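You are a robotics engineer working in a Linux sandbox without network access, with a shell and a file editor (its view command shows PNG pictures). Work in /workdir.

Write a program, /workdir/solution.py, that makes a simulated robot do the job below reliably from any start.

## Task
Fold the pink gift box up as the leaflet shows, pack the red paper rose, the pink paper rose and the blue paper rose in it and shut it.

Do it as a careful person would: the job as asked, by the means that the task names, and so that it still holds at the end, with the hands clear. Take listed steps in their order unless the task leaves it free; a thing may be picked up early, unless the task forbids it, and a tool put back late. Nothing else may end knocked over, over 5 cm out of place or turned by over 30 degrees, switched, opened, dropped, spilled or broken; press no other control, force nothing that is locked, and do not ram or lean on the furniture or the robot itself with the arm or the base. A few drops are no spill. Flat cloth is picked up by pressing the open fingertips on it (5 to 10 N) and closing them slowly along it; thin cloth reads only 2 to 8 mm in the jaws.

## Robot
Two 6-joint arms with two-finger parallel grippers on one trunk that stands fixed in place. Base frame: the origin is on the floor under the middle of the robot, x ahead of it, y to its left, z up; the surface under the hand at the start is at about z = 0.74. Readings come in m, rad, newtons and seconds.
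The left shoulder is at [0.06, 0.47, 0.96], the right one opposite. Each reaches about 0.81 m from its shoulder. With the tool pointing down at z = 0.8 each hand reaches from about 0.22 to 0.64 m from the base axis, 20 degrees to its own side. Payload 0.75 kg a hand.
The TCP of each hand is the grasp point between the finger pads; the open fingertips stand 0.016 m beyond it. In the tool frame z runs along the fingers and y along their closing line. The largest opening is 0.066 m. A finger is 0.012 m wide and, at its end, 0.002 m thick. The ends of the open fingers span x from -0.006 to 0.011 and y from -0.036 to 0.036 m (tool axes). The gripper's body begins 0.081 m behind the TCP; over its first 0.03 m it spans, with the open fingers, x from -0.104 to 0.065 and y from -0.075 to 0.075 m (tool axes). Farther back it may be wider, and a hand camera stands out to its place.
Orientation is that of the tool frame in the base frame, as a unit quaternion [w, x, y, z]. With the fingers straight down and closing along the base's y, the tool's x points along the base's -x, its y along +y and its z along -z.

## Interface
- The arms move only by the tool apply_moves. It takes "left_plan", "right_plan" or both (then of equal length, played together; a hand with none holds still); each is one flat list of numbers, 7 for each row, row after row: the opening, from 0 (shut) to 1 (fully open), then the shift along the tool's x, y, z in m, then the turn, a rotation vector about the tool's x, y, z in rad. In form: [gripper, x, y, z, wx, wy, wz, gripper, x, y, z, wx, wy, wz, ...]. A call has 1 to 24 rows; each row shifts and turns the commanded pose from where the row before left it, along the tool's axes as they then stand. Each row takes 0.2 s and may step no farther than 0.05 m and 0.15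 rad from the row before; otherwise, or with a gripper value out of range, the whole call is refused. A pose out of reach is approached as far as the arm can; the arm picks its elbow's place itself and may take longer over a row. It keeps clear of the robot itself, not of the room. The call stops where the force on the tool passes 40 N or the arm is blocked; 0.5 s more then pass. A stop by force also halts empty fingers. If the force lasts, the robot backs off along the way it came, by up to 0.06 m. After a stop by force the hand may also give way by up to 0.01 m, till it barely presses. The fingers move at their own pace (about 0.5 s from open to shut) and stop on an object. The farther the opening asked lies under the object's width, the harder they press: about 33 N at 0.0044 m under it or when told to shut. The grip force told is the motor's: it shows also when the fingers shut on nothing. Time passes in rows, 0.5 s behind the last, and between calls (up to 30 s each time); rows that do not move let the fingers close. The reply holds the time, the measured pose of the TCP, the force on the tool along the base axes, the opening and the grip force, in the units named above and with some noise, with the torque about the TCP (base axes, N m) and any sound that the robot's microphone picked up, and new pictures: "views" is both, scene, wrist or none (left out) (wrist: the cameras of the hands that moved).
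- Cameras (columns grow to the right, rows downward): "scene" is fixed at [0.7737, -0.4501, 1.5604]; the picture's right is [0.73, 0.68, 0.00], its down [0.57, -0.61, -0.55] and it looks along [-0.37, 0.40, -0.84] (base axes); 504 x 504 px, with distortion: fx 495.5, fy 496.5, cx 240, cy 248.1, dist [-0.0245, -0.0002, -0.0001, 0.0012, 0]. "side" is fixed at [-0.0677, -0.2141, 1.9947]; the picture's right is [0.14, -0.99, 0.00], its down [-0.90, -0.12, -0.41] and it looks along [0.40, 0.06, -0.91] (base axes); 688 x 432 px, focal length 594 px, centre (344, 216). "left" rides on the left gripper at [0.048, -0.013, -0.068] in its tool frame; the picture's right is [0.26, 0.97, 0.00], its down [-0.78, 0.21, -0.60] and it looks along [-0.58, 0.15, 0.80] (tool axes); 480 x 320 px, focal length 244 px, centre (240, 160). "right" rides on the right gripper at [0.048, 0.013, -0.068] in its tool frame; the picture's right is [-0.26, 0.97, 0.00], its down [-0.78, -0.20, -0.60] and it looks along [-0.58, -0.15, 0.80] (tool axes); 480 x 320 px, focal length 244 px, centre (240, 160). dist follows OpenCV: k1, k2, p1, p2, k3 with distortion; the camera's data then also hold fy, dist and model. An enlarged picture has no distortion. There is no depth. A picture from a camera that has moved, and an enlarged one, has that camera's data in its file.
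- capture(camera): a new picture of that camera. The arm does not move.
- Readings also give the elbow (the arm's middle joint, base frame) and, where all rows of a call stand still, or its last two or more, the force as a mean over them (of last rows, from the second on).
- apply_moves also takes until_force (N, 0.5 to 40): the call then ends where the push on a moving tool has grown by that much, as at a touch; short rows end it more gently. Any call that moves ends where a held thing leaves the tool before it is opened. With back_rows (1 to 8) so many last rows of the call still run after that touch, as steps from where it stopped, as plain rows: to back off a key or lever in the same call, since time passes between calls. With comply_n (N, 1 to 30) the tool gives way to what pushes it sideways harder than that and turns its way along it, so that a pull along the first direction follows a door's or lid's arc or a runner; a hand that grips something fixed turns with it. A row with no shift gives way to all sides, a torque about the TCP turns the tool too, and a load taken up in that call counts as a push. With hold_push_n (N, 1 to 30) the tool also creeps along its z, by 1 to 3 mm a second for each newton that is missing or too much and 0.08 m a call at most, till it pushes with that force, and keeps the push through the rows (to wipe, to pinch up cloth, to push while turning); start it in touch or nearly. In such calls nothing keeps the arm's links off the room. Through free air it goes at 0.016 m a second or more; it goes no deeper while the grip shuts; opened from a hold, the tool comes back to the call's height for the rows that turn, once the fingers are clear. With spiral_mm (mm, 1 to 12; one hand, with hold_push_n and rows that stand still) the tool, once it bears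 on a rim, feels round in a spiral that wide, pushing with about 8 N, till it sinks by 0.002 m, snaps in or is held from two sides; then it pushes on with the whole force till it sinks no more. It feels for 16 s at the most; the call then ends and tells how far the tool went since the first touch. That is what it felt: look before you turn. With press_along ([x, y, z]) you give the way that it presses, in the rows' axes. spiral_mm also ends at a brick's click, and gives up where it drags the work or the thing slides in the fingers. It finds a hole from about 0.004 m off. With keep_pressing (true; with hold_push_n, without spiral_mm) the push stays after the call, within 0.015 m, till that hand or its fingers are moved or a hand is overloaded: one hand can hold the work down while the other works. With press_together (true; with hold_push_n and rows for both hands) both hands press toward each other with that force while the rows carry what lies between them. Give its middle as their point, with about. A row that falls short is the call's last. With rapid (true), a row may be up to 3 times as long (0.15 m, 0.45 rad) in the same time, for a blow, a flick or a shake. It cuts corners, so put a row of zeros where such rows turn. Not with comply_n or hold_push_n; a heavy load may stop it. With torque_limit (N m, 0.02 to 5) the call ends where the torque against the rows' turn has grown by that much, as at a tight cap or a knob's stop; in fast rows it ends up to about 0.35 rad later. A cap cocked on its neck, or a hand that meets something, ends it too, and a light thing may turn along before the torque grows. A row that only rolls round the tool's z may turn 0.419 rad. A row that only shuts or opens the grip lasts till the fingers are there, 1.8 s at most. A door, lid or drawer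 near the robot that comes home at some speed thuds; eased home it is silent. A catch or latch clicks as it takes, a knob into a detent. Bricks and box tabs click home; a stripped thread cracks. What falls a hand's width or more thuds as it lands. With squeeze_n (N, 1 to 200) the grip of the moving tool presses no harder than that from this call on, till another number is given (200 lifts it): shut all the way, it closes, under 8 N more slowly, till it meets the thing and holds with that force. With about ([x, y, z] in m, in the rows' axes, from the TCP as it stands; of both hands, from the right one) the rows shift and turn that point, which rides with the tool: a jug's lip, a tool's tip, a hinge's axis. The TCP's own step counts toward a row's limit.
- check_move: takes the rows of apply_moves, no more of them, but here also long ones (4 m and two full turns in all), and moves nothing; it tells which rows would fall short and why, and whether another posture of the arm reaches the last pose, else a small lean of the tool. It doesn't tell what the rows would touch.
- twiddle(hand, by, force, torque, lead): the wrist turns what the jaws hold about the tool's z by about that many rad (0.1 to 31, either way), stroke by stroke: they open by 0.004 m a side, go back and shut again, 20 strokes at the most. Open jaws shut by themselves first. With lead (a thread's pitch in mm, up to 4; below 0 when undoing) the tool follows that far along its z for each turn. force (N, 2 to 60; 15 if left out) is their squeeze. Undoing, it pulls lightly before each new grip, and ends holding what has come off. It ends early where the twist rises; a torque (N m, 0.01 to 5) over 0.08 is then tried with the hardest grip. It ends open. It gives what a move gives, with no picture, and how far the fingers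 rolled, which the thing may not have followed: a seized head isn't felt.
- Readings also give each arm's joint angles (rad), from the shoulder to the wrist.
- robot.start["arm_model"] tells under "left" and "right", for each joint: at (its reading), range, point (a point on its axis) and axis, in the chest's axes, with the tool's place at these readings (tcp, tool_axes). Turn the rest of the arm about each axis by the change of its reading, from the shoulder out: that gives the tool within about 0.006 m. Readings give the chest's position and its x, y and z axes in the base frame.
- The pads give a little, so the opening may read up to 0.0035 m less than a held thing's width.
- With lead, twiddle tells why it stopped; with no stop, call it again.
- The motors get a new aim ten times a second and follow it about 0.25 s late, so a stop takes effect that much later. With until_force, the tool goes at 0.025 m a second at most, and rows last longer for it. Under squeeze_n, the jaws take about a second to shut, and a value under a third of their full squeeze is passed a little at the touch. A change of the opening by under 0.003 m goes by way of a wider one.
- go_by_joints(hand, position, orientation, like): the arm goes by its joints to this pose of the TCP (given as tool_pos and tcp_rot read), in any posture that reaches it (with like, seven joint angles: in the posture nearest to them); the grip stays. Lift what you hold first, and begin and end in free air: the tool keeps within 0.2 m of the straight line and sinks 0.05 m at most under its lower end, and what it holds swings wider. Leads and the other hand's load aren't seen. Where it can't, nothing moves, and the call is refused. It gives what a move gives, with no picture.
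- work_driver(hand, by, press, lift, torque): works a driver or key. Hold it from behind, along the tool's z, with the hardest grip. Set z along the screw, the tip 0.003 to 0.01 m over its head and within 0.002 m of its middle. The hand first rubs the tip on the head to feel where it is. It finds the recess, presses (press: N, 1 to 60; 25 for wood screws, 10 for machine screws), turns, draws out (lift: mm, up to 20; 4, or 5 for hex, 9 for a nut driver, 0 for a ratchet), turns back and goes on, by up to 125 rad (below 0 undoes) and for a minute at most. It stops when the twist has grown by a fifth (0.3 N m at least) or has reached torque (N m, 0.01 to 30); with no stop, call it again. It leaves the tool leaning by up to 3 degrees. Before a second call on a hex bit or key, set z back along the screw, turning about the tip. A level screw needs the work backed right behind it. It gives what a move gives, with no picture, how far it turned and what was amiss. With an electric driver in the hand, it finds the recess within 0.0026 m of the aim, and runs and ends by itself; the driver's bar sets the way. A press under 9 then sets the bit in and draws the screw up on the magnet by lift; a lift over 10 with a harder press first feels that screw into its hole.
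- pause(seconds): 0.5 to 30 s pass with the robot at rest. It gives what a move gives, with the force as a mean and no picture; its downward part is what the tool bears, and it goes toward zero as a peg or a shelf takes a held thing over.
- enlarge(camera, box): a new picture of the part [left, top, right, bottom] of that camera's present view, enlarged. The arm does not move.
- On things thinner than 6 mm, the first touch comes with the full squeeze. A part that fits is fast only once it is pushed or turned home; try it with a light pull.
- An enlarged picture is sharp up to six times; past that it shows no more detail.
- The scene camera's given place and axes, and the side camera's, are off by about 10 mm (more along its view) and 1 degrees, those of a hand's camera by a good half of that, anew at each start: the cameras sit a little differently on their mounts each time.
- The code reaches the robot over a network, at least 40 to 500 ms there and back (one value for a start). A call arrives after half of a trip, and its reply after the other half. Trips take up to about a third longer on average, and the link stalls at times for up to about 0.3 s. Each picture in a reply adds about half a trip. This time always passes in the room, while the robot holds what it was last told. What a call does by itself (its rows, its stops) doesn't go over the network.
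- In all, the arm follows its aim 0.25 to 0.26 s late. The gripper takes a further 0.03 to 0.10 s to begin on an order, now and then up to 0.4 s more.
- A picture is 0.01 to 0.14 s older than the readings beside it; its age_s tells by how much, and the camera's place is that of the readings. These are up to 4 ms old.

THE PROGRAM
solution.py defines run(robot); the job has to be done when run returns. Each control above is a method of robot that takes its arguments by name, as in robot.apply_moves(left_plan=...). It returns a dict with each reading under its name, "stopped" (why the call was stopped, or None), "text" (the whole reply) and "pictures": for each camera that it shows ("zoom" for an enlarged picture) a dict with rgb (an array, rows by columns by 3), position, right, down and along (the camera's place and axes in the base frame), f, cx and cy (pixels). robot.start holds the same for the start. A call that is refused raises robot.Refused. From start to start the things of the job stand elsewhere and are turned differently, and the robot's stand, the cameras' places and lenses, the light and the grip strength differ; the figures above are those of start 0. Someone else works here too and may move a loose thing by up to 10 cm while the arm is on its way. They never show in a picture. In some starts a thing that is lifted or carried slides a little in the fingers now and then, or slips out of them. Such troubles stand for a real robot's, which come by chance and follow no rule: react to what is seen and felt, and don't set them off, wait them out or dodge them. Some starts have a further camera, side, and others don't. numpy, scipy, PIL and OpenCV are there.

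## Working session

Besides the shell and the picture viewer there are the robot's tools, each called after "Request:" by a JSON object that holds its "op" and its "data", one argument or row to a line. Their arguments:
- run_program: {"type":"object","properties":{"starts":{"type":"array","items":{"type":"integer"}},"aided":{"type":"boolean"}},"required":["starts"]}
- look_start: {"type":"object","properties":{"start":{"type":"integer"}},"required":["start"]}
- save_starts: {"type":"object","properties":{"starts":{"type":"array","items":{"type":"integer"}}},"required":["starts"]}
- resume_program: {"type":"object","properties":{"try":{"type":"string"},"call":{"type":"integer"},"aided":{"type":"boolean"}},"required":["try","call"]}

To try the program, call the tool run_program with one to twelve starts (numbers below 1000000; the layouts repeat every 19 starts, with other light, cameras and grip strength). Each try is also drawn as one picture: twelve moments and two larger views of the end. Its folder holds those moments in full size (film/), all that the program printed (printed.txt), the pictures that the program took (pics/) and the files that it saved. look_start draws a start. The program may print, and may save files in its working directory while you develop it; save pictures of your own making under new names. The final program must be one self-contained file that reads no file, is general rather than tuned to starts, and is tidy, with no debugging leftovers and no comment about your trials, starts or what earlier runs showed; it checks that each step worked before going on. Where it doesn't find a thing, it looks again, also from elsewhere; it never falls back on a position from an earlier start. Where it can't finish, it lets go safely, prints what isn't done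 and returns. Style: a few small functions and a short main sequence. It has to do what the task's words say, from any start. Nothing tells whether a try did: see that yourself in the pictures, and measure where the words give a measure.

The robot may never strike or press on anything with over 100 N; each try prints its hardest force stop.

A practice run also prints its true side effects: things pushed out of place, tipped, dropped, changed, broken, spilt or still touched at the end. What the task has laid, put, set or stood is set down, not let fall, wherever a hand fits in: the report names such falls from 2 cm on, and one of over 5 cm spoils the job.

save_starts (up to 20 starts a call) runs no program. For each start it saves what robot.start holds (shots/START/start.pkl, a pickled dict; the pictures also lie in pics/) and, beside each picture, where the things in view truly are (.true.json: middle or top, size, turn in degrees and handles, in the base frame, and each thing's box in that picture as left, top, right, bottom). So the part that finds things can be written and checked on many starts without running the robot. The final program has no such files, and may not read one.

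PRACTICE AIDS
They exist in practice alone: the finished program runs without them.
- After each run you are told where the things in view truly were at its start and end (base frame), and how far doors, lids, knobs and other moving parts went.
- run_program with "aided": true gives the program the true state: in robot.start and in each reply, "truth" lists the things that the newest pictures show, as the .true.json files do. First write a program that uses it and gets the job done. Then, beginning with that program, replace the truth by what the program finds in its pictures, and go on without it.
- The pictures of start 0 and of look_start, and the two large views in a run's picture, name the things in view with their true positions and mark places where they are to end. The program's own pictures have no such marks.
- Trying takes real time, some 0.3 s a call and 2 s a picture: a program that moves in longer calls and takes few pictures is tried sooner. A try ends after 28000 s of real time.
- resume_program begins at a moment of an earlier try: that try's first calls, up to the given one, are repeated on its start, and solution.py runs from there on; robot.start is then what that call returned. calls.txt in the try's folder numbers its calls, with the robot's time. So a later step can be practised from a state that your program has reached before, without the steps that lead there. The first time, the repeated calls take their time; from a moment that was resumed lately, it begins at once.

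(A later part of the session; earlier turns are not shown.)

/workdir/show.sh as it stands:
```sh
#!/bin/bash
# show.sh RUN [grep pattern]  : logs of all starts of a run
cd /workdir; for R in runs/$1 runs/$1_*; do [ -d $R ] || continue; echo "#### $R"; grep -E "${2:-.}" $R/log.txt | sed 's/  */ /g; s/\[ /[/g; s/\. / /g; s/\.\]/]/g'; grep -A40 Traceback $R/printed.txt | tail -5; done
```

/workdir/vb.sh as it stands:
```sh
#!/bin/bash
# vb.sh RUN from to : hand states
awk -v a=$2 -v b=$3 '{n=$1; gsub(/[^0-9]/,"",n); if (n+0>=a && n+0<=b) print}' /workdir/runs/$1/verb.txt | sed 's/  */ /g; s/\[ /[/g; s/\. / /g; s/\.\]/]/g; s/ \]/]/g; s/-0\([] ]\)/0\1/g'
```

Request:
{"op": "run_program", "data": {
  "starts": [1,4,12,7],
  "aided": true
}}

```text
start 1: the program ran to its end; ended at 1564 s after 836 calls; force stops 2, the hardest at 40 N; side effects: gift front is still touched; gift roll is still touched; gift inner is still touched; picture: runs/069_start1/film.png
truly, at the start (base frame, m): pink gift box middle [0.354, -0.061, 0.741], turned 171.0 degrees; paper rose middle [0.533, 0.154, 0.753], turned -14.0 degrees; pink gift box inside top [0.354, -0.063, 0.743], turned 171.0 degrees; paper rose middle [0.345, 0.172, 0.754], turned 61.0 degrees; paper rose middle [0.631, 0.075, 0.754], turned 99.0 degrees; glue applicator middle [0.52, 0.275, 0.804], turned -90.0 degrees; fringed pompom middle [0.39, 0.3, 0.751], turned 90.0 degrees; pink gift box inner wall middle [0.378, 0.084, 0.741], turned to 0.0 degrees (shut 90.0, open 0.0); pink gift box wall top middle [0.374, 0.06, 0.741], turned to 0.0 degrees (shut 90.0, open 0.0); pink gift box back wall middle [0.338, -0.158, 0.741], turned to -0.0 degrees (shut 90.0, open 0.0); pink gift box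 right back ear middle [0.247, -0.143, 0.741], turned to 0.0 degrees (shut 90.0, open 0.0); pink gift box front wall middle [0.37, 0.036, 0.741], turned to -0.0 degrees (shut 90.0, open 0.0); pink gift box right front ear middle [0.278, 0.052, 0.741], turned to -0.0 degrees (shut 90.0, open 0.0); pink gift box right side middle [0.262, -0.047, 0.741], turned to -0.0 degrees (shut 90.0, open 0.0); pink gift box left back ear middle [0.43, -0.173, 0.741], turned to 0.0 degrees (shut 90.0, open 0.0); pink gift box lid middle [0.324, -0.25, 0.741], turned to 0.0 degrees (shut 90.0, open 0.0)
truly, at the end (base frame, m): pink gift box middle [0.333, -0.053, 0.781], turned 178.0 degrees; paper rose middle [0.533, 0.154, 0.753], turned -14.0 degrees; pink gift box inside top [0.333, -0.055, 0.782], turned 178.0 degrees; paper rose middle [0.342, 0.197, 0.754], turned 61.0 degrees; paper rose middle [0.631, 0.075, 0.754], turned 99.0 degrees; pink gift box left front ear middle [0.379, 0.014, 0.816], turned to 87.8 degrees (shut 90.0, open 0.0); pink gift box inner wall middle [0.335, 0.019, 0.838], turned to 107.9 degrees (shut 90.0, open 0.0); pink gift box wall top middle [0.335, 0.039, 0.838], turned to 13.7 degrees (shut 90.0, open 0.0); pink gift box front wall middle [0.335, 0.03, 0.815], turned to 56.7 degrees (shut 90.0, open 0.0); pink gift box left side middle [0.404, -0.059, 0.803], turned to 90.4 degrees (shut 90.0, open 0.0); pink gift box right front ear middle [0.291, 0.017, 0.815], turned to 88.6 degrees (shut 90.0, open 0.0); pink gift box right side middle [0.262, -0.055, 0.802], turned to 92.1 degrees (shut 90.0, open 0.0); pink gift box left back ear middle [0.378, -0.132, 0.789], turned to 85.6 degrees (shut 90.0, open 0.0); pink gift box right back ear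 middle [0.284, -0.132, 0.788], turned to 80.0 degrees (shut 90.0, open 0.0); pink gift box back wall middle [0.33, -0.15, 0.764], turned to 1.8 degrees (shut 90.0, open 0.0); pink gift box lid flap middle [0.325, -0.33, 0.744], turned to 0.1 degrees (shut 90.0, open 0.0)
truly, parts that move: pink gift box inner wall turns from 90 (shut) to 0 (open) degrees: 0 at the start, 0 to 132 on the way, 107.9 at the end; pink gift box wall top turns from 90 (shut) to 0 (open) degrees: 0 at the start, -4.8 to 72.1 on the way, 13.7 at the end; pink gift box back wall turns from 90 (shut) to 0 (open) degrees: -0 at the start, -1.6 to 2.5 on the way, 1.8 at the end; pink gift box right back ear turns from 90 (shut) to 0 (open) degrees: 0 at the start, -76.9 to 149.3 on the way, 80 at the end; pink gift box front wall turns from 90 (shut) to 0 (open) degrees: -0 at the start, -0.2 to 90.9 on the way, 56.7 at the end; pink gift box right front ear turns from 90 (shut) to 0 (open) degrees: -0 at the start, -76.4 to 150 on the way, 88.6 at the end; pink gift box right side turns from 90 (shut) to 0 (open) degrees: -0 at the start, -0 to 162.1 on the way, 92.1 at the end; pink gift box left back ear turns from 90 (shut) to 0 (open) degrees: 0 at the start, -41.5 to 148.5 on the way, 85.6 at the end

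start 4: the program ran to its end; ended at 821 s after 493 calls; force stops 2, the hardest at 44 N; side effects: none; picture: runs/069_start4/film.png
truly, at the start (base frame, m): pink gift box middle [0.349, -0.161, 0.741], turned 141.0 degrees; paper rose middle [0.321, 0.098, 0.753], turned 72.0 degrees; pink gift box inside top [0.348, -0.162, 0.743], turned 141.0 degrees; paper rose middle [0.493, 0.058, 0.754], turned -173.0 degrees; paper rose middle [0.535, -0.016, 0.754], turned -56.0 degrees; glue applicator middle [0.42, 0.175, 0.804], turned -90.0 degrees; pink gift box right front ear middle [0.34, -0.024, 0.741], turned to -0.0 degrees (shut 90.0, open 0.0); pink gift box left side middle [0.422, -0.219, 0.741], turned to -0.0 degrees (shut 90.0, open 0.0); fringed pompom middle [0.29, 0.2, 0.751], turned 90.0 degrees; pink gift box back wall middle [0.288, -0.237, 0.741], turned to -0.0 degrees (shut 90.0, open 0.0); pink gift box front wall middle [0.411, -0.084, 0.741], turned to -0.0 degrees (shut 90.0, open 0.0); pink gift box left back ear middle [0.36, -0.295, 0.741], turned to 0.0 degrees (shut 90.0, open 0.0); pink gift box left front ear middle [0.485, -0.141, 0.741], turned to -0.0 degrees (shut 90.0, open 0.0); pink gift box right side middle [0.277, -0.102, 0.741], turned to 0.0 degrees (shut 90.0, open 0.0); pink gift box inner wall middle [0.442, -0.046, 0.741], turned to 0.0 degrees (shut 90.0, open 0.0); pink gift box wall top middle [0.427, -0.065, 0.741], turned to 0.0 degrees (shut 90.0, open 0.0)
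truly, at the end (base frame, m): pink gift box middle [0.321, -0.06, 0.742], turned 136.0 degrees; paper rose middle [0.521, 0.104, 0.753], turned 168.0 degrees; pink gift box inside top [0.32, -0.062, 0.743], turned 136.0 degrees; paper rose middle [0.562, 0.045, 0.754], turned -9.0 degrees; pink gift box left side middle [0.381, -0.117, 0.76], turned to 58.4 degrees (shut 90.0, open 0.0); pink gift box left front ear middle [0.45, -0.045, 0.76], turned to -0.0 degrees (shut 90.0, open 0.0); pink gift box left back ear middle [0.314, -0.188, 0.76], turned to 0.2 degrees (shut 90.0, open 0.0); pink gift box front wall middle [0.389, 0.011, 0.742], turned to 0.4 degrees (shut 90.0, open 0.0); pink gift box back wall middle [0.253, -0.131, 0.742], turned to -0.0 degrees (shut 90.0, open 0.0); pink gift box wall top middle [0.406, 0.029, 0.742], turned to -0.1 degrees (shut 90.0, open 0.0); pink gift box inner wall middle [0.423, 0.047, 0.742], turned to -0.1 degrees (shut 90.0, open 0.0); pink gift box right side middle [0.253, 0.004, 0.742], turned to 0.7 degrees (shut 90.0, open 0.0); pink gift box left lid wing middle [0.248, -0.258, 0.742], turned to 0.1 degrees (shut 90.0, open 0.0); pink gift box right front ear middle [0.323, 0.076, 0.742], turned to 0.5 degrees (shut 90.0, open 0.0); pink gift box right back ear middle [0.186, -0.067, 0.742], turned to 0.4 degrees (shut 90.0, open 0.0); pink gift box lid middle [0.189, -0.199, 0.742], turned to -0.0 degrees (shut 90.0, open 0.0)
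truly, parts that move: pink gift box right front ear turns from 90 (shut) to 0 (open) degrees: -0 at the start, -0 to 0.6 on the way, 0.5 at the end; pink gift box left side turns from 90 (shut) to 0 (open) degrees: -0 at the start, -0 to 102.6 on the way, 58.4 at the end; pink gift box back wall turns from 90 (shut) to 0 (open) degrees: -0 at the start, -0 to 0.4 on the way, -0 at the end; pink gift box front wall turns from 90 (shut) to 0 (open) degrees: -0 at the start, -0 to 1 on the way, 0.4 at the end; pink gift box left back ear turns from 90 (shut) to 0 (open) degrees: 0 at the start, 0 to 0.3 on the way, 0.2 at the end; pink gift box left front ear turns from 90 (shut) to 0 (open) degrees: -0 at the start, -0 to -0 on the way, -0 at the end; pink gift box right side turns from 90 (shut) to 0 (open) degrees: 0 at the start, 0 to 1 on the way, 0.7 at the end; pink gift box inner wall turns from 90 (shut) to 0 (open) degrees: 0 at the start, -0.1 to 0 on the way, -0.1 at the end

start 12: the program ran to its end; ended at 235 s after 155 calls; force stops 0; side effects: gift rose red is still touched; picture: runs/069_start12/film.png
truly, at the start (base frame, m): pink gift box middle [0.464, -0.071, 0.741], turned 171.0 degrees; paper rose middle [0.285, 0.037, 0.753], turned -17.0 degrees; pink gift box inside top [0.464, -0.073, 0.743], turned 171.0 degrees; paper rose middle [0.462, 0.145, 0.754], turned 41.0 degrees; paper rose middle [0.328, 0.176, 0.754], turned 66.0 degrees; glue applicator middle [0.47, 0.225, 0.804], turned -90.0 degrees; fringed pompom middle [0.34, 0.25, 0.751], turned 90.0 degrees; dotted tin lid middle [0.425, 0.375, 0.752], turned -90.0 degrees; pink gift box right side middle [0.372, -0.057, 0.741], turned to 0.0 degrees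 (shut 90.0, open 0.0); pink gift box right front ear middle [0.388, 0.042, 0.741], turned to -0.0 degrees (shut 90.0, open 0.0); pink gift box inner wall middle [0.487, 0.075, 0.741], turned to 0.0 degrees (shut 90.0, open 0.0); pink gift box right back ear middle [0.357, -0.153, 0.741], turned to 0.0 degrees (shut 90.0, open 0.0); pink gift box wall top middle [0.483, 0.05, 0.741], turned to 0.0 degrees (shut 90.0, open 0.0); loop petal middle [0.329, 0.5, 0.751], turned -6.0 degrees; pink gift box front wall middle [0.48, 0.026, 0.741], turned to -0.0 degrees (shut 90.0, open 0.0); pink gift box right lid wing middle [0.351, -0.25, 0.741], turned to 0.0 degrees (shut 90.0, open 0.0)
truly, at the end (base frame, m): pink gift box middle [0.464, -0.071, 0.741], turned 171.0 degrees; paper rose middle [0.284, 0.036, 0.785], turned -16.0 degrees; pink gift box inside top [0.464, -0.073, 0.743], turned 171.0 degrees; paper rose middle [0.462, 0.145, 0.754], turned 41.0 degrees; paper rose middle [0.408, 0.224, 0.754], turned 63.0 degrees; pink gift box right front ear middle [0.388, 0.042, 0.741], turned to -0.0 degrees (shut 90.0, open 0.0); pink gift box right side middle [0.372, -0.057, 0.741], turned to 0.0 degrees (shut 90.0, open 0.0); pink gift box front wall middle [0.48, 0.026, 0.741], turned to -0.0 degrees (shut 90.0, open 0.0); pink gift box wall top middle [0.483, 0.05, 0.741], turned to 0.0 degrees (shut 90.0, open 0.0); pink gift box right back ear middle [0.357, -0.153, 0.741], turned to 0.0 degrees (shut 90.0, open 0.0); pink gift box inner wall middle [0.487, 0.075, 0.741], turned to 0.0 degrees (shut 90.0, open 0.0); fringed pompom middle [0.34, 0.25, 0.751], turned 90.0 degrees; glue applicator middle [0.47, 0.225, 0.804], turned -90.0 degrees; pink gift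 box back wall middle [0.449, -0.168, 0.741], turned to -0.0 degrees (shut 90.0, open 0.0); pink gift box left front ear middle [0.572, 0.013, 0.741], turned to -0.0 degrees (shut 90.0, open 0.0); dotted tin lid middle [0.425, 0.375, 0.752], turned -90.0 degrees
truly, parts that move: pink gift box right side turns from 90 (shut) to 0 (open) degrees: 0 at the start, 0 to 0 on the way, 0 at the end; pink gift box right front ear turns from 90 (shut) to 0 (open) degrees: -0 at the start, -0 to -0 on the way, -0 at the end; pink gift box inner wall turns from 90 (shut) to 0 (open) degrees: 0 at the start, 0 to 0 on the way, 0 at the end; pink gift box right back ear turns from 90 (shut) to 0 (open) degrees: 0 at the start, 0 to 0 on the way, 0 at the end; pink gift box wall top turns from 90 (shut) to 0 (open) degrees: 0 at the start, 0 to 0 on the way, 0 at the end; pink gift box front wall turns from 90 (shut) to 0 (open) degrees: -0 at the start, -0 to -0 on the way, -0 at the end; pink gift box right lid wing turns from 90 (shut) to 0 (open) degrees: 0 at the start, 0 to 0 on the way, 0 at the end; pink gift box back wall turns from 90 (shut) to 0 (open) degrees: -0 at the start, -0 to -0 on the way, -0 at the end

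start 7: the program ran to its end; ended at 1540 s after 843 calls; force stops 2, the hardest at 40 N; side effects: none; picture: runs/069_start7/film.png
truly, at the start (base frame, m): pink gift box middle [0.298, -0.078, 0.741], turned 156.0 degrees; paper rose middle [0.272, 0.147, 0.753], turned -61.0 degrees; pink gift box inside top [0.298, -0.08, 0.743], turned 156.0 degrees; paper rose middle [0.414, 0.213, 0.754], turned 1.0 degrees; paper rose middle [0.35, 0.26, 0.754], turned 3.0 degrees; glue applicator middle [0.42, 0.325, 0.804], turned -90.0 degrees; pink gift box front wall middle [0.339, 0.011, 0.741], turned to -0.0 degrees (shut 90.0, open 0.0); pink gift box right side middle [0.214, -0.04, 0.741], turned to 0.0 degrees (shut 90.0, open 0.0); pink gift box right front ear middle [0.255, 0.051, 0.741], turned to -0.0 degrees (shut 90.0, open 0.0); fringed pompom middle [0.29, 0.35, 0.751], turned 90.0 degrees; pink gift box wall top middle [0.349, 0.034, 0.741], turned to 0.0 degrees (shut 90.0, open 0.0); pink gift box inner wall middle [0.359, 0.056, 0.741], turned to 0.0 degrees (shut 90.0, open 0.0); pink gift box left side middle [0.383, -0.117, 0.741], turned to -0.0 degrees (shut 90.0, open 0.0); pink gift box back wall middle [0.258, -0.168, 0.741], turned to -0.0 degrees (shut 90.0, open 0.0); pink gift box left front ear middle [0.424, -0.025, 0.741], turned to -0.0 degrees (shut 90.0, open 0.0); pink gift box right back ear middle [0.174, -0.129, 0.741], turned to 0.0 degrees (shut 90.0, open 0.0)
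truly, at the end (base frame, m): pink gift box middle [0.329, -0.025, 0.742], turned -178.0 degrees; paper rose middle [0.28, 0.195, 0.753], turned -60.0 degrees; pink gift box inside top [0.329, -0.027, 0.743], turned -178.0 degrees; paper rose middle [0.414, 0.213, 0.754], turned 1.0 degrees; paper rose middle [0.35, 0.26, 0.754], turned 3.0 degrees; pink gift box wall top middle [0.326, 0.048, 0.785], turned to 76.0 degrees (shut 90.0, open 0.0); pink gift box left front ear middle [0.37, 0.05, 0.763], turned to 89.6 degrees (shut 90.0, open 0.0); pink gift box inner wall middle [0.326, 0.044, 0.765], turned to 102.8 degrees (shut 90.0, open 0.0); pink gift box front wall middle [0.326, 0.051, 0.763], turned to 89.5 degrees (shut 90.0, open 0.0); pink gift box left side middle [0.401, -0.022, 0.763], turned to 89.9 degrees (shut 90.0, open 0.0); pink gift box right side middle [0.258, -0.028, 0.763], turned to 91.6 degrees (shut 90.0, open 0.0); pink gift box left back ear middle [0.379, -0.098, 0.763], turned to 85.5 degrees (shut 90.0, open 0.0); pink gift box right back ear middle [0.286, -0.104, 0.762], turned to 80.5 degrees (shut 90.0, open 0.0); pink gift box back wall middle [0.333, -0.124, 0.742], turned to -0.2 degrees (shut 90.0, open 0.0); glue applicator middle [0.42, 0.325, 0.804], turned -90.0 degrees; pink gift box lid flap middle [0.341, -0.305, 0.742], turned to 0.0 degrees (shut 90.0, open 0.0)
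truly, parts that move: pink gift box front wall turns from 90 (shut) to 0 (open) degrees: -0 at the start, -0.2 to 90.7 on the way, 89.5 at the end; pink gift box right side turns from 90 (shut) to 0 (open) degrees: 0 at the start, 0 to 161.9 on the way, 91.6 at the end; pink gift box right front ear turns from 90 (shut) to 0 (open) degrees: -0 at the start, -78.8 to 149.3 on the way, 89.6 at the end; pink gift box wall top turns from 90 (shut) to 0 (open) degrees: 0 at the start, -4 to 83 on the way, 76 at the end; pink gift box inner wall turns from 90 (shut) to 0 (open) degrees: 0 at the start, 0 to 134.8 on the way, 102.8 at the end; pink gift box left side turns from 90 (shut) to 0 (open) degrees: -0 at the start, -0 to 153.4 on the way, 89.9 at the end; pink gift box back wall turns from 90 (shut) to 0 (open) degrees: -0 at the start, -1.2 to 2.2 on the way, -0.2 at the end; pink gift box left front ear turns from 90 (shut) to 0 (open) degrees: -0 at the start, -46.8 to 147.8 on the way, 89.6 at the end
```

```bash
cd /workdir; ./show.sh 069_start1 | awk '/== .* far side/{p=1} p' | cut -c1-170; ./show.sh 069_start7 | awk '/== .* front \|/{p=1} p' | cut -c1-170; ./show.sh 069_start12 | tail -6 | cut -c1-250
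```

```text
== [209] 303s far side | [364 -77 -5]
[213] see#42 r mf0.8 at [368 -79 -4] err [4.1 -2.3 0.6] Fs=0/1
[232] see#43 r mf1.8 at [358 -82 -4] err [4.4 -1.3 -0.2] Fs=11/11
[246] see#44 r mf1.2 at [350 -85 -4] err [2 -1.3 -0.2] Fs=21/22
[260] see#45 r mf1.8 at [350 -88 -4] err [5.1 -2.4 -0.3] Fs=34/33
 call 265 STOPPED stopped in row 1 (right hand): the force on the tool passed its limit at 40 N (the readings are from after the stop); the commanded pose is now the me
[273] see#46 r mf1.2 at [344 -90 -4] err [5.2 -2.8 -0.1] Fs=69/68
[291] see#47 r mf1.2 at [340 -90 -3] err [3.8 -1.9 -0.2] Fs=91/90 FF=-18/-18 FB=-18/-19
== [291] 488s near side | Fs=90 FF=-18 FB=-19 [336 -88 -3]
[299] see#49* r mf0.1 at [339 -89 -3] err [3.1 -1.4 -0.2] Ns=4/1
[312] see#50 r mf0.3 at [365 -90 -0] err [3.9 -2.5 -0.5] Fs=90/90
[332] see#51 r mf0.1 at [375 -88 -1] err [4.5 -1.9 -0.1] Ns=14/17
[346] see#52 r mf0.1 at [374 -88 -1] err [3.7 -3.1 0 ] Ns=29/30
 call 352 STOPPED stopped in row 17 (right hand): the force on the tool passed its limit at 40 N (the readings are from after the stop); the commanded pose is now the m
[359] see#53 r mf0.1 at [395 -87 -0] err [4.6 -3 -0.5] Ns=32/32
[372] see#54 r mf0.1 at [368 -83 0] err [4.6 -0.5 0 ] Fs=91/90
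[385] see#55 r mf0.1 at [373 -82 -0] err [4.7 -0.5 -0.3] Ns=80/80
[400] see#56 r mf0.1 at [377 -83 -1] err [4 -1 -0.2] Ns=96/96 NF=-42/-42 NB=-42/-42
== [400] 714s back ears | Fs=90 Ns=96 FF=-18 NF=-42 FB=-19 NB=-42 [373 -82 -1]
[413] see#57 r mf0.1 at [332 -51 -1] err [4.7 -0.3 0.1] Fs=91/90
[423] see#58 r mf0.1 at [332 -53 -1] err [5 -2.5 0.4] Fs=91/90 FB=-19/-19
[437] see#59 r mf0.1 at [330 -54 -1] err [3.9 -1.6 -0.3] Fs=90/90 FB=87/87
[441] see#60 r mf0.1 at [331 -53 -1] err [4.5 -1.2 -0.3] Ns=97/96 NB=-41/-42
[455] see#61 r mf0.1 at [328 -53 -1] err [3 -0 -0.1] Ns=91/90 NB=88/87
== [456] 828s front ears | Fs=90 Ns=90 FF=-18 NF=-42 FB=86 NB=87 [324 -51 -1]
[467] see#62 l mf2.7 at [330 -51 -1] err [3.6 -1.6 0 ] Fs=90/90 FF=-18/-18
[481] see#63 l mf0.1 at [329 -50 -1] err [3.4 -1.3 0.2] Fs=89/89 FF=88/86
[485] see#64 l mf0.2 at [330 -51 -1] err [3.7 -1.9 0.2] Ns=91/90 NF=-41/-42
[499] see#65 l mf0.2 at [329 -50 -1] err [3.2 -1.4 0.1] Ns=91/91 NF=89/88
== [500] 921s front | Fs=89 Ns=91 FF=86 NF=88 FB=86 NB=87 [325 -50 -1]
[504] see#66 l mf0.1 at [329 -50 -1] err [4.3 -0.3 -0 ] iw=-0/0
[529] see#67 l mf0.1 at [329 -56 -1] err [2.9 -2.5 0.1] iw=6/6
[552] see#68 l mf0.1 at [330 -60 -1] err [2.8 -2 0.1] iw=11/13
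[569] see#69 l mf0.1 at [332 -64 -2] err [4.7 -0.6 0.4] iw=14/16
[573] see#70 l mf0.1 at [332 -63 -1] err [5 -0.3 0.6] fw=2/-0 wt=-5/0 iw=18/16
[583] see#71 l mf0.2 at [332 -62 -2] err [4.1 -1.4 0.3] fw=2/0 wt=-1/0 iw=12/16
[598] see#72 l mf0.2 at [331 -60 -1] err [3.7 -1.5 -0.3] fw=40/42 wt=5/-0 iw=42/44
[630] see#73 l mf0.1 at [332 -50 -1] err [4.9 -1.1 -0.6] fw=53/52 wt=35/41 iw=83/72
[640] see#74 l mf0.2 at [331 -49 -1] err [3.2 -1.5 0.1] fw=52/52 wt=37/41 iw=80/72
[672] see#75 l mf0.9 at [332 -48 0] err [2.6 -1.5 0.3] fw=53/52 wt=33/41 iw=84/75
[682] see#76 l mf0.2 at [333 -45 -0] err [2.9 -1.4 -0.2] fw=53/52 wt=32/41 iw=82/75
[714] see#77 l mf0.1 at [333 -57 -1] err [3 -1.5 0.4] fw=50/52 wt=20/13 iw=74/75
[724] see#78 l mf0.2 at [334 -55 -1] err [2.9 -0.7 -0.1] fw=53/52 wt=11/13 iw=79/75
[756] see#79 l mf0.4 at [334 -50 1] err [3.2 -1.1 -0.2] fw=53/52 wt=32/41 iw=84/75
[766] see#80 l mf0.2 at [336 -51 0] err [3.8 -3.7 -0.7] fw=50/52 wt=40/41 iw=79/75
[798] see#81 l mf0.1 at [332 -56 -0] err [2.1 0.4 -0.4] fw=56/52 wt=6/19 iw=90/75
[808] see#82 l mf0.2 at [334 -58 -1] err [3 -2.6 -0.8] fw=52/52 wt=17/19 iw=81/75
EXC Failed('the front wall does not lock') [('fold_front', 1447)]
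== [836] 1564s FAILED | Fs=90 Ns=92 FF=88 NF=89 FB=86 NB=80 fw=57 wt=14 iw=108 bw=2 [333 -53 -2]
== [485] 876s front | Fs=89 Ns=90 FF=86 NF=87 FB=86 NB=86 [318 -48 0]
[489] see#64 l mf0.1 at [321 -50 0] err [3.4 -2.1 0.4] iw=2/0
[514] see#65 l mf0.1 at [322 -60 1] err [3.7 -2.1 -0.5] iw=4/4
[537] see#66 l mf0.1 at [324 -68 0] err [5.3 -1.8 0.4] iw=9/11
[551] see#67 r mf0.1 at [330 -46 0] err [5.7 0.2 0 ] Fs=91/90
[569] see#68 l mf0.1 at [331 -59 0] err [6 -2.2 0.1] iw=14/15
[573] see#69 l mf0.1 at [330 -59 0] err [5 -2.1 0.1] fw=1/-0 wt=-2/1 iw=17/15
[583] see#70 l mf0.1 at [334 -56 0] err [6.2 -1.8 0.1] fw=0/0 wt=5/1 iw=11/15
[598] see#71 l mf0.2 at [333 -55 0] err [4.3 -3.1 0.4] fw=41/42 wt=4/-0 iw=43/45
 call 619 SOUND ['heard: click, click']
[632] see#72 l mf0.1 at [334 -50 1] err [5.4 -1.1 -0.2] fw=89/89 wt=66/81 iw=69/98
[642] see#73 l mf0.2 at [334 -51 1] err [4.2 -1.9 0.1] fw=90/89 wt=60/81 iw=66/98
 call 662 ["right hand out of reach, approached as far as the arm can: row 1 (row 1: the arm would meet the robot's body; short by 0.004 m and 0.017 rad)"]
[675] see#74 l mf0.1 at [333 -45 1] err [4.5 -0.9 0.2] fw=89/89 wt=67/80 iw=60/99
[685] see#75 l mf0.2 at [334 -46 1] err [5.6 -1.8 0.2] fw=89/89 wt=64/80 iw=65/99
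 call 703 ["right hand out of reach, approached as far as the arm can: row 1 (row 1: the arm would meet the robot's body; short by 0.004 m and 0.017 rad)"]
 call 706 ["right hand out of reach, approached as far as the arm can: row 5 (row 5: the arm would meet the robot's body; short by 0.006 m and 0.017 rad)"]
[719] see#76 l mf0.1 at [333 -43 2] err [6 -1.1 -0.4] fw=89/90 wt=56/77 iw=71/102
[729] see#77 l mf0.2 at [332 -42 2] err [4.8 -1.2 -0.5] fw=90/90 wt=55/77 iw=68/102
 call 749 ["right hand out of reach, approached as far as the arm can: row 1 (row 1: the arm would meet the robot's body; short by 0.009 m and 0.017 rad)"]
[762] see#78 l mf0.1 at [332 -39 2] err [5.8 -0.6 -0.3] fw=90/90 wt=59/77 iw=69/102
[772] see#79 l mf0.2 at [332 -37 2] err [5.1 -1.3 -0.2] fw=90/90 wt=65/77 iw=67/102
 call 792 ["right hand out of reach, approached as far as the arm can: row 1 (row 1: the arm would meet the robot's body; short by 0.009 m and 0.017 rad)"]
[805] see#80 l mf0.1 at [333 -35 2] err [4.9 -2.1 0.1] fw=90/90 wt=62/76 iw=65/102
[815] see#81 l mf0.2 at [335 -32 2] err [4.8 -1.6 -0.1] fw=89/90 wt=62/76 iw=65/102
EXC Failed('the front wall does not lock') [('fold_front', 1447)]
== [843] 1540s FAILED | Fs=90 Ns=92 FF=90 NF=90 FB=86 NB=80 fw=90 wt=76 iw=103 [329 -25 2]
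[118] sight blue[331 175]e3
[128] carry l blue False [331 175] [285 195] lean 12
[141] sight** blue[411 225]e3
[145] sight red[288 35]e4
EXC Failed('the right arm does not reach [0.4 -0.2 0.8]') [('clear_roses', 1043), ('move_rose', 1024), ('carry_rose', 975), ('fly', 342), ('go', 337), ('move', 285), ('rows', 274), ('row', 235), ('reach', 214)]
== [155] 235s FAILED | [464 -71 -9]
```

```bash
cd /workdir; ./show.sh 069_start4 | awk '/== .* far side/{p=1} p' | cut -c1-170
```

```text
== [294] 421s far side | [376 -92 -33]
[298] see#51 r mf0.3 at [379 -91 -33] err [3.4 0.7 0.3] Fs=0/0
[317] see#52 r mf0.3 at [377 -90 -32] err [5.6 2.2 -0.2] Fs=8/9
[338] see#53 r mf0.1 at [372 -94 -32] err [4.8 -0.3 -0.1] Fs=30/28
 call 344 STOPPED stopped in row 14 (right hand): the force on the tool passed its limit at 40 N (the readings are from after the stop); the commanded pose is now the m
[351] see#54 r mf0.1 at [358 -90 -31] err [3.7 -0 0.8] Fs=33/33
 call 358 STOPPED stopped (right hand): the force on the tool passed its limit at 44 N (the readings are from after the stop); the commanded pose is now the measured on
[369] see#55 r mf0.1 at [345 -82 -32] err [3.6 1.4 0.1] Fs=57/57
[382] see#56 r mf2.1 at [313 -65 -32] err [3.9 -0 0.3] Fs=59/58 FF=1/-0 FB=1/0
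[392] see#57 r mf0.1 at [345 -80 -34] err [4.8 1.6 0.2] Fs=55/54
[405] see#58 r mf4.0 at [312 -62 -33] err [3.7 0.2 -0.1] Fs=58/58 FF=0/-0 FB=1/0
[415] see#59 r mf0.1 at [344 -80 -35] err [4.3 1.3 0 ] Fs=55/55
[428] see#60 r mf0.2 at [313 -61 -35] err [2.5 -0.1 0.4] Fs=58/58 FF=-0/-0 FB=1/0
[438] see#61 r mf0.1 at [345 -79 -38] err [4.2 1.6 0.1] Fs=56/56
[451] see#62 r mf0.2 at [317 -57 -38] err [3.5 1.4 0.1] Fs=58/58 FF=-0/-0 FB=1/0
[461] see#63 r mf0.1 at [349 -79 -41] err [4.5 1.8 -0.5] Fs=56/55
[474] see#64 r mf0.2 at [320 -56 -40] err [2.9 1.6 0.3] Fs=58/58 FF=1/-0 FB=0/0
[484] see#65 r mf0.1 at [352 -82 -44] err [2.6 0.2 0.3] Fs=57/56
EXC Failed('the far side does not stay up') [('raise_panel', 1404)]
== [493] 821s FAILED | Fs=58 [321 -60 -44]
```

```bash
cd /workdir; ./vb.sh 069_start7 599 626 | cut -c1-150; echo; ./vb.sh 069_start1 599 625 | cut -c1-150
```

```text
[599] l:[39.4 152.5 169.5] m[1 1 1] F[-5 3 0] op48.1,0N | [329 -52 0]
[600] l:[35.1 148.7 92] m[-3 -3 -1] F[0 0 2] op48.1,0N | [329 -52 0]
[601] l:[39.1 153.7 54.3] m[1 2 1] F[0 -1 2] op48.1,0N | [329 -52 0]
[602] l:[38.2 73.8 50.3] m[0 3 -1] F[-5 6 2] op48.1,0N | FF=90 NF=90 fw=89 wt=5 iw=74 [329 -52 0]
[604] r:[-0.4 -29.9 5] m[0 0 0] F[-1 -1 4] op0.0,17N | fw=86 wt=8 iw=125 [329 -52 0]
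[604] l:[42 65.7 28] m[0 0 0] F[0 1 1] op30.8,1N | [329 -52 0]
[605] l:[42.9 65.6 26.2] m[5 1 -1] F[4 -3 -1] op25.7,3N | fw=91 iw=130 [330 -52 0]
[606] l:[41.5 70.2 21.2] m[3 -3 6] F[6 -8 3] op15.7,22N | wt=24 iw=135 [330 -52 0]
[607] l:[41.4 70.8 20.9] m[3 -3 7] F[4 -6 10] op14.5,20N | wt=30 iw=133 [330 -52 0]
[608] w l:[41.3 73.7 17.7] m[3 0 4] F[1 1 5] op9.2,22N | wt=53 iw=124 [330 -52 0]
[609] l:[39.6 75.7 17.3] m[2 2 0] F[1 -1 2] op9.8,9N | iw=122 [329 -50 0]
>[609] lock_front []
[610] r:[-50.3 -9 67.8] m[0 1 -2] F[-2 -5 0] op0.0,17N | wt=55 [329 -50 0]
[611] r:[-52.5 70.9 65] m[-3 1 -5] F[-3 -6 1] op0.0,17N | bw=-1 [328 -50 0]
[612] r:[-47.8 72.1 57.7] m[2 2 3] F[1 2 2] op0.0,17N | [328 -50 0]
[613] r:[-49.6 69.5 45.6] m[0 0 -1] F[-1 0 4] op0.0,17N | [328 -50 0]
[614] r:[-49.5 69.4 45.1] m[0 -1 0] F[-2 -3 13] op0.0,17N | wt=58 iw=121 [329 -50 0]
[615] w r:[-49.3 69.2 45.1] m[1 -1 0] F[-1 -3 12] op0.0,18N | wt=60 iw=119 [329 -50 1]
[616] r:[-49.3 68.9 44.9] m[1 -1 0] F[0 0 18] op0.0,17N | wt=61 iw=118 [329 -49 1]
[617] w r:[-49.5 68.8 44.4] m[0 -1 -1] F[0 1 18] op0.0,17N | wt=65 iw=114 [329 -49 1]
[618] r:[-49.5 68.4 44] m[1 -2 -1] F[0 0 21] op0.0,17N | wt=69 iw=111 [329 -49 1]
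[619] w r:[-49.6 67.9 42.7] m[0 -2 -2] F[2 -1 20] op0.0,17N | wt=80 iw=101 [329 -49 1]
[620] r:[-49.6 67.8 42.7] m[0 -2 -2] F[2 2 26] op0.0,17N | [329 -49 1]
[621] w r:[-49.6 67.7 42.5] m[0 -2 -3] F[2 3 27] op0.0,17N | wt=81 iw=100 [329 -49 1]
[622] w r:[-49.7 67.6 42.3] m[0 -2 -3] F[2 3 27] op0.0,17N | wt=83 iw=98 [329 -49 1]
[623] r:[-48.5 -41 83.3] m[2 -1 3] F[2 5 -2] op0.0,17N | fw=90 [329 -49 1]
[624] l:[40.9 79.2 15.5] m[2 1 -1] F[4 -6 -1] op39.3,0N | wt=81 [329 -49 1]
[625] l:[40.5 79.7 70.6] m[2 2 -6] F[0 -1 -3] op39.3,0N | [329 -49 1]

[599] l:[39.6 153.6 170.1] m[2 1 2] F[-5 3 -1] op47.8,0N | [327 -58 -1]
[600] l:[37.9 151.3 93] m[0 -1 0] F[1 0 2] op47.8,0N | [327 -58 -1]
[601] l:[37.4 151.9 54] m[-1 0 1] F[1 -1 2] op47.8,0N | [327 -58 -1]
[602] l:[37.9 72.7 48.8] m[0 2 -3] F[-5 6 3] op47.7,0N | FF=90 NF=90 fw=89 wt=5 iw=76 [327 -58 -1]
[603] l:[39.8 64.9 27.3] m[2 1 0] F[-6 8 4] op25.7,1N | wt=10 iw=128 [327 -58 -1]
[604] l:[38.1 69.7 21] m[0 -4 6] F[6 -7 6] op14.4,22N | fw=91 wt=30 iw=132 [327 -58 -1]
[605] l:[38.2 71.1 20.2] m[0 -2 6] F[-1 0 11] op11.1,33N | Fs=89 wt=41 iw=129 [327 -58 -1]
[606] w l:[38.3 72.6 18.1] m[0 -1 4] F[0 0 11] op8.1,33N | wt=58 iw=122 [327 -58 -1]
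[607] l:[36.9 73.2 18.2] m[-1 0 1] F[-4 2 1] op9.5,7N | iw=120 [326 -58 -1]
>[607] lock_front []
[608] r:[-52.4 -13.1 68.7] m[-2 -3 -1] F[-2 -5 0] op0.0,26N | NB=86 [324 -58 -1]
[609] r:[-51.8 66.6 67.3] m[-2 -3 -3] F[-3 -5 1] op0.0,26N | [324 -58 -1]
[610] r:[-49.4 72.7 57.8] m[1 3 3] F[-1 -1 2] op0.0,27N | [324 -58 -1]
[611] r:[-49.5 70.6 48.4] m[1 1 1] F[0 0 4] op0.0,26N | [324 -57 -1]
[612] r:[-49.4 70.8 48.2] m[1 1 3] F[0 1 15] op0.0,26N | wt=59 [324 -57 -1]
[613] w r:[-49.3 70.9 48] m[1 1 3] F[1 2 16] op0.0,26N | wt=61 iw=119 [324 -57 -1]
[614] r:[-49.3 70.6 47.8] m[1 1 3] F[0 -1 19] op0.0,26N | wt=65 iw=115 [324 -57 -1]
[615] w r:[-49.3 70.5 47.4] m[1 0 2] F[0 0 20] op0.0,26N | wt=68 iw=112 [324 -57 -1]
[616] r:[-49.3 70.3 47.3] m[1 0 2] F[0 -1 25] op0.0,26N | wt=70 iw=110 [324 -57 -1]
[617] w r:[-49.3 70 47] m[1 0 2] F[-1 -2 25] op0.0,26N | wt=71 [324 -57 -1]
[618] r:[-49.2 70 47] m[1 0 2] F[-1 -2 29] op0.0,26N | iw=109 [325 -57 -1]
[619] w r:[-49.2 70 46.9] m[1 0 2] F[0 -2 30] op0.0,25N | wt=72 [325 -57 -1]
[620] w r:[-49.1 70 46.7] m[1 0 2] F[0 -2 31] op0.0,26N | iw=108 [325 -57 -1]
[621] r:[-46.9 -40.4 78.8] m[3 0 -1] F[3 5 -2] op0.0,26N | iw=109 [325 -57 -1]
[622] l:[34.1 75.2 18.2] m[-1 1 1] F[1 -1 0] op39.3,0N | fw=85 wt=51 iw=94 [324 -51 0]
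[623] l:[32.8 76.1 69.7] m[-2 2 -8] F[0 0 -3] op39.4,1N | FF=88 fw=75 wt=45 iw=81 bw=2 [325 -46 0]
```

```bash
cd /workdir; ./vb.sh 069_start4 339 347 | cut -c1-150; ./vb.sh 069_start4 370 378 | cut -c1-150; ./vb.sh 069_start1 347 355 | cut -c1-150;  ./vb.sh 069_start1 505 525 | cut -c1-150
```

```text
[339] r:[79.2 -0.8 168.9] m[0 -1 0] F[-2 -6 -1] op65.9,0N | [367 -94 -32]
[340] r:[79.5 -2 52.7] m[0 -2 1] F[0 1 2] op65.9,0N | [367 -94 -32]
[341] r:[77.9 -0.6 8.9] m[-2 -1 0] F[-1 -6 2] op65.9,0N | [367 -94 -32]
[342] r:[78.6 0.1 2] m[-1 0 0] F[-2 0 23] op65.9,0N | [367 -94 -32]
[343] r:[76.9 0.4 2] m[0 0 0] F[1 3 24] op61.0,3N | [368 -94 -32]
[344] r:[78.1 -2.6 16.4] m[0 0 0] F[0 0 1] op34.2,0N | Fs=33 [356 -90 -32]
[345] w r:[75.1 -2 15.5] m[-3 1 -1] F[-1 0 1] op34.1,0N | [356 -90 -32]
[346] r:[69.2 0.2 20.6] m[-5 0 -1] F[0 4 10] op64.7,0N | [354 -89 -31]
[347] r:[78.8 4.6 58.7] m[-1 5 6] F[-2 -6 1] op66.1,0N | [354 -90 -32]
[370] r:[66.7 -1.9 181.5] m[2 -2 13] F[0 -7 -2] op65.7,0N | [341 -83 -32]
[371] r:[67.3 5.9 64.8] m[3 6 13] F[0 0 2] op65.7,0N | [341 -83 -32]
[372] r:[68.6 2.8 22.7] m[4 3 14] F[0 1 2] op65.7,0N | [341 -83 -32]
[373] r:[70.3 -5.4 2] m[6 -5 0] F[1 3 12] op65.7,0N | [341 -83 -32]
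[374] r:[68.4 -4.9 2.2] m[6 -5 0] F[0 1 13] op60.8,0N | [342 -84 -32]
[375] r:[42 -6 5.9] m[6 -6 0] F[0 2 10] op11.5,0N | Fs=103 [313 -66 -32]
[376] w r:[42.1 -6.1 5.9] m[6 -6 0] F[0 2 9] op11.5,0N | [313 -66 -32]
[377] r:[60.9 -5.8 19.2] m[1 -6 0] F[-1 5 5] op65.5,0N | Fs=58 [309 -63 -32]
[378] r:[71.5 -0.9 67.4] m[7 -1 15] F[-1 -6 1] op65.9,0N | [309 -65 -32]
[347] r:[-80.6 0.5 165.1] m[-1 1 -2] F[-4 -6 -1] op66.0,0N | [370 -85 -1]
[348] r:[-76.5 3.1 53.5] m[3 3 2] F[1 2 2] op66.0,0N | [370 -85 -1]
[349] r:[-79.6 0.5 10] m[0 0 1] F[0 1 2] op66.0,0N | [370 -85 -1]
[350] r:[-79.9 -0.6 2] m[0 -1 0] F[0 0 25] op66.1,0N | [370 -85 -1]
[351] r:[-78.1 -1.4 1.9] m[-1 -1 0] F[-1 -2 20] op60.2,1N | [369 -85 -1]
[352] r:[-68.3 2.5 19.4] m[0 0 0] F[2 1 6] op26.2,13N | Fs=89 Ns=67 [387 -83 -2]
[353] w r:[-68.6 2.1 18] m[0 0 -1] F[1 0 1] op32.3,0N | Ns=56 [389 -83 -1]
[354] r:[-75.3 1.1 20.3] m[-1 1 -1] F[5 7 16] op64.3,0N | Ns=32 [392 -82 -1]
[355] r:[-84.8 -1.3 49.2] m[-5 -1 -3] F[3 7 -2] op65.6,0N | [390 -84 0]
>[507] fold_pass [90, 44, 0, 148, 23]
[509] l:[1.3 138 168.5] m[1 0 0] F[0 1 1] op66.0,0N | [325 -50 -1]
[510] l:[0.2 138.4 50.6] m[0 0 0] F[1 -1 3] op66.0,0N | [325 -50 -1]
[511] l:[-0.3 137.8 7.3] m[0 -1 -1] F[-1 1 1] op66.0,0N | [325 -50 -1]
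[512] l:[1.2 139.7 2.1] m[1 1 1] F[-2 2 20] op65.5,0N | [325 -51 -1]
[513] l:[0.8 138.4 1.5] m[1 2 0] F[-3 6 20] op58.4,6N | [325 -48 -1]
[514] l:[0.8 138.3 1.6] m[1 4 0] F[-3 5 21] op58.3,13N | wt=1 [325 -48 -1]
[515] l:[0.8 138.2 1.8] m[1 3 0] F[-3 5 21] op58.3,14N | [325 -49 -1]
[516] l:[0.9 138.2 2.2] m[1 3 0] F[-1 4 20] op58.3,13N | iw=1 [325 -49 -1]
[517] l:[0.8 137.9 4.1] m[1 3 1] F[-2 3 21] op58.0,12N | wt=4 iw=4 [325 -49 -1]
[518] l:[1.1 137.7 6] m[1 3 0] F[-2 4 20] op57.6,11N | wt=7 iw=6 [325 -49 -1]
[519] l:[1.1 137 8.6] m[1 3 0] F[-2 4 21] op57.2,10N | wt=10 iw=9 [325 -49 -1]
[520] l:[0.9 136.4 12.2] m[1 4 0] F[-2 7 22] op54.1,10N | wt=15 iw=15 [325 -49 -1]
[521] l:[1.1 136.4 13.8] m[1 6 0] F[-4 9 24] op51.9,9N | iw=20 [325 -49 -1]
[522] w l:[1.1 136.1 13.9] m[1 6 0] F[-3 9 24] op51.8,9N | [325 -49 -1]
[523] l:[2.4 136.7 16.4] m[2 1 0] F[4 -5 13] op65.1,0N | wt=1 iw=6 [327 -55 -1]
[524] l:[1 138.9 52.6] m[1 0 0] F[4 -5 -2] op65.5,0N | [326 -54 -1]
```

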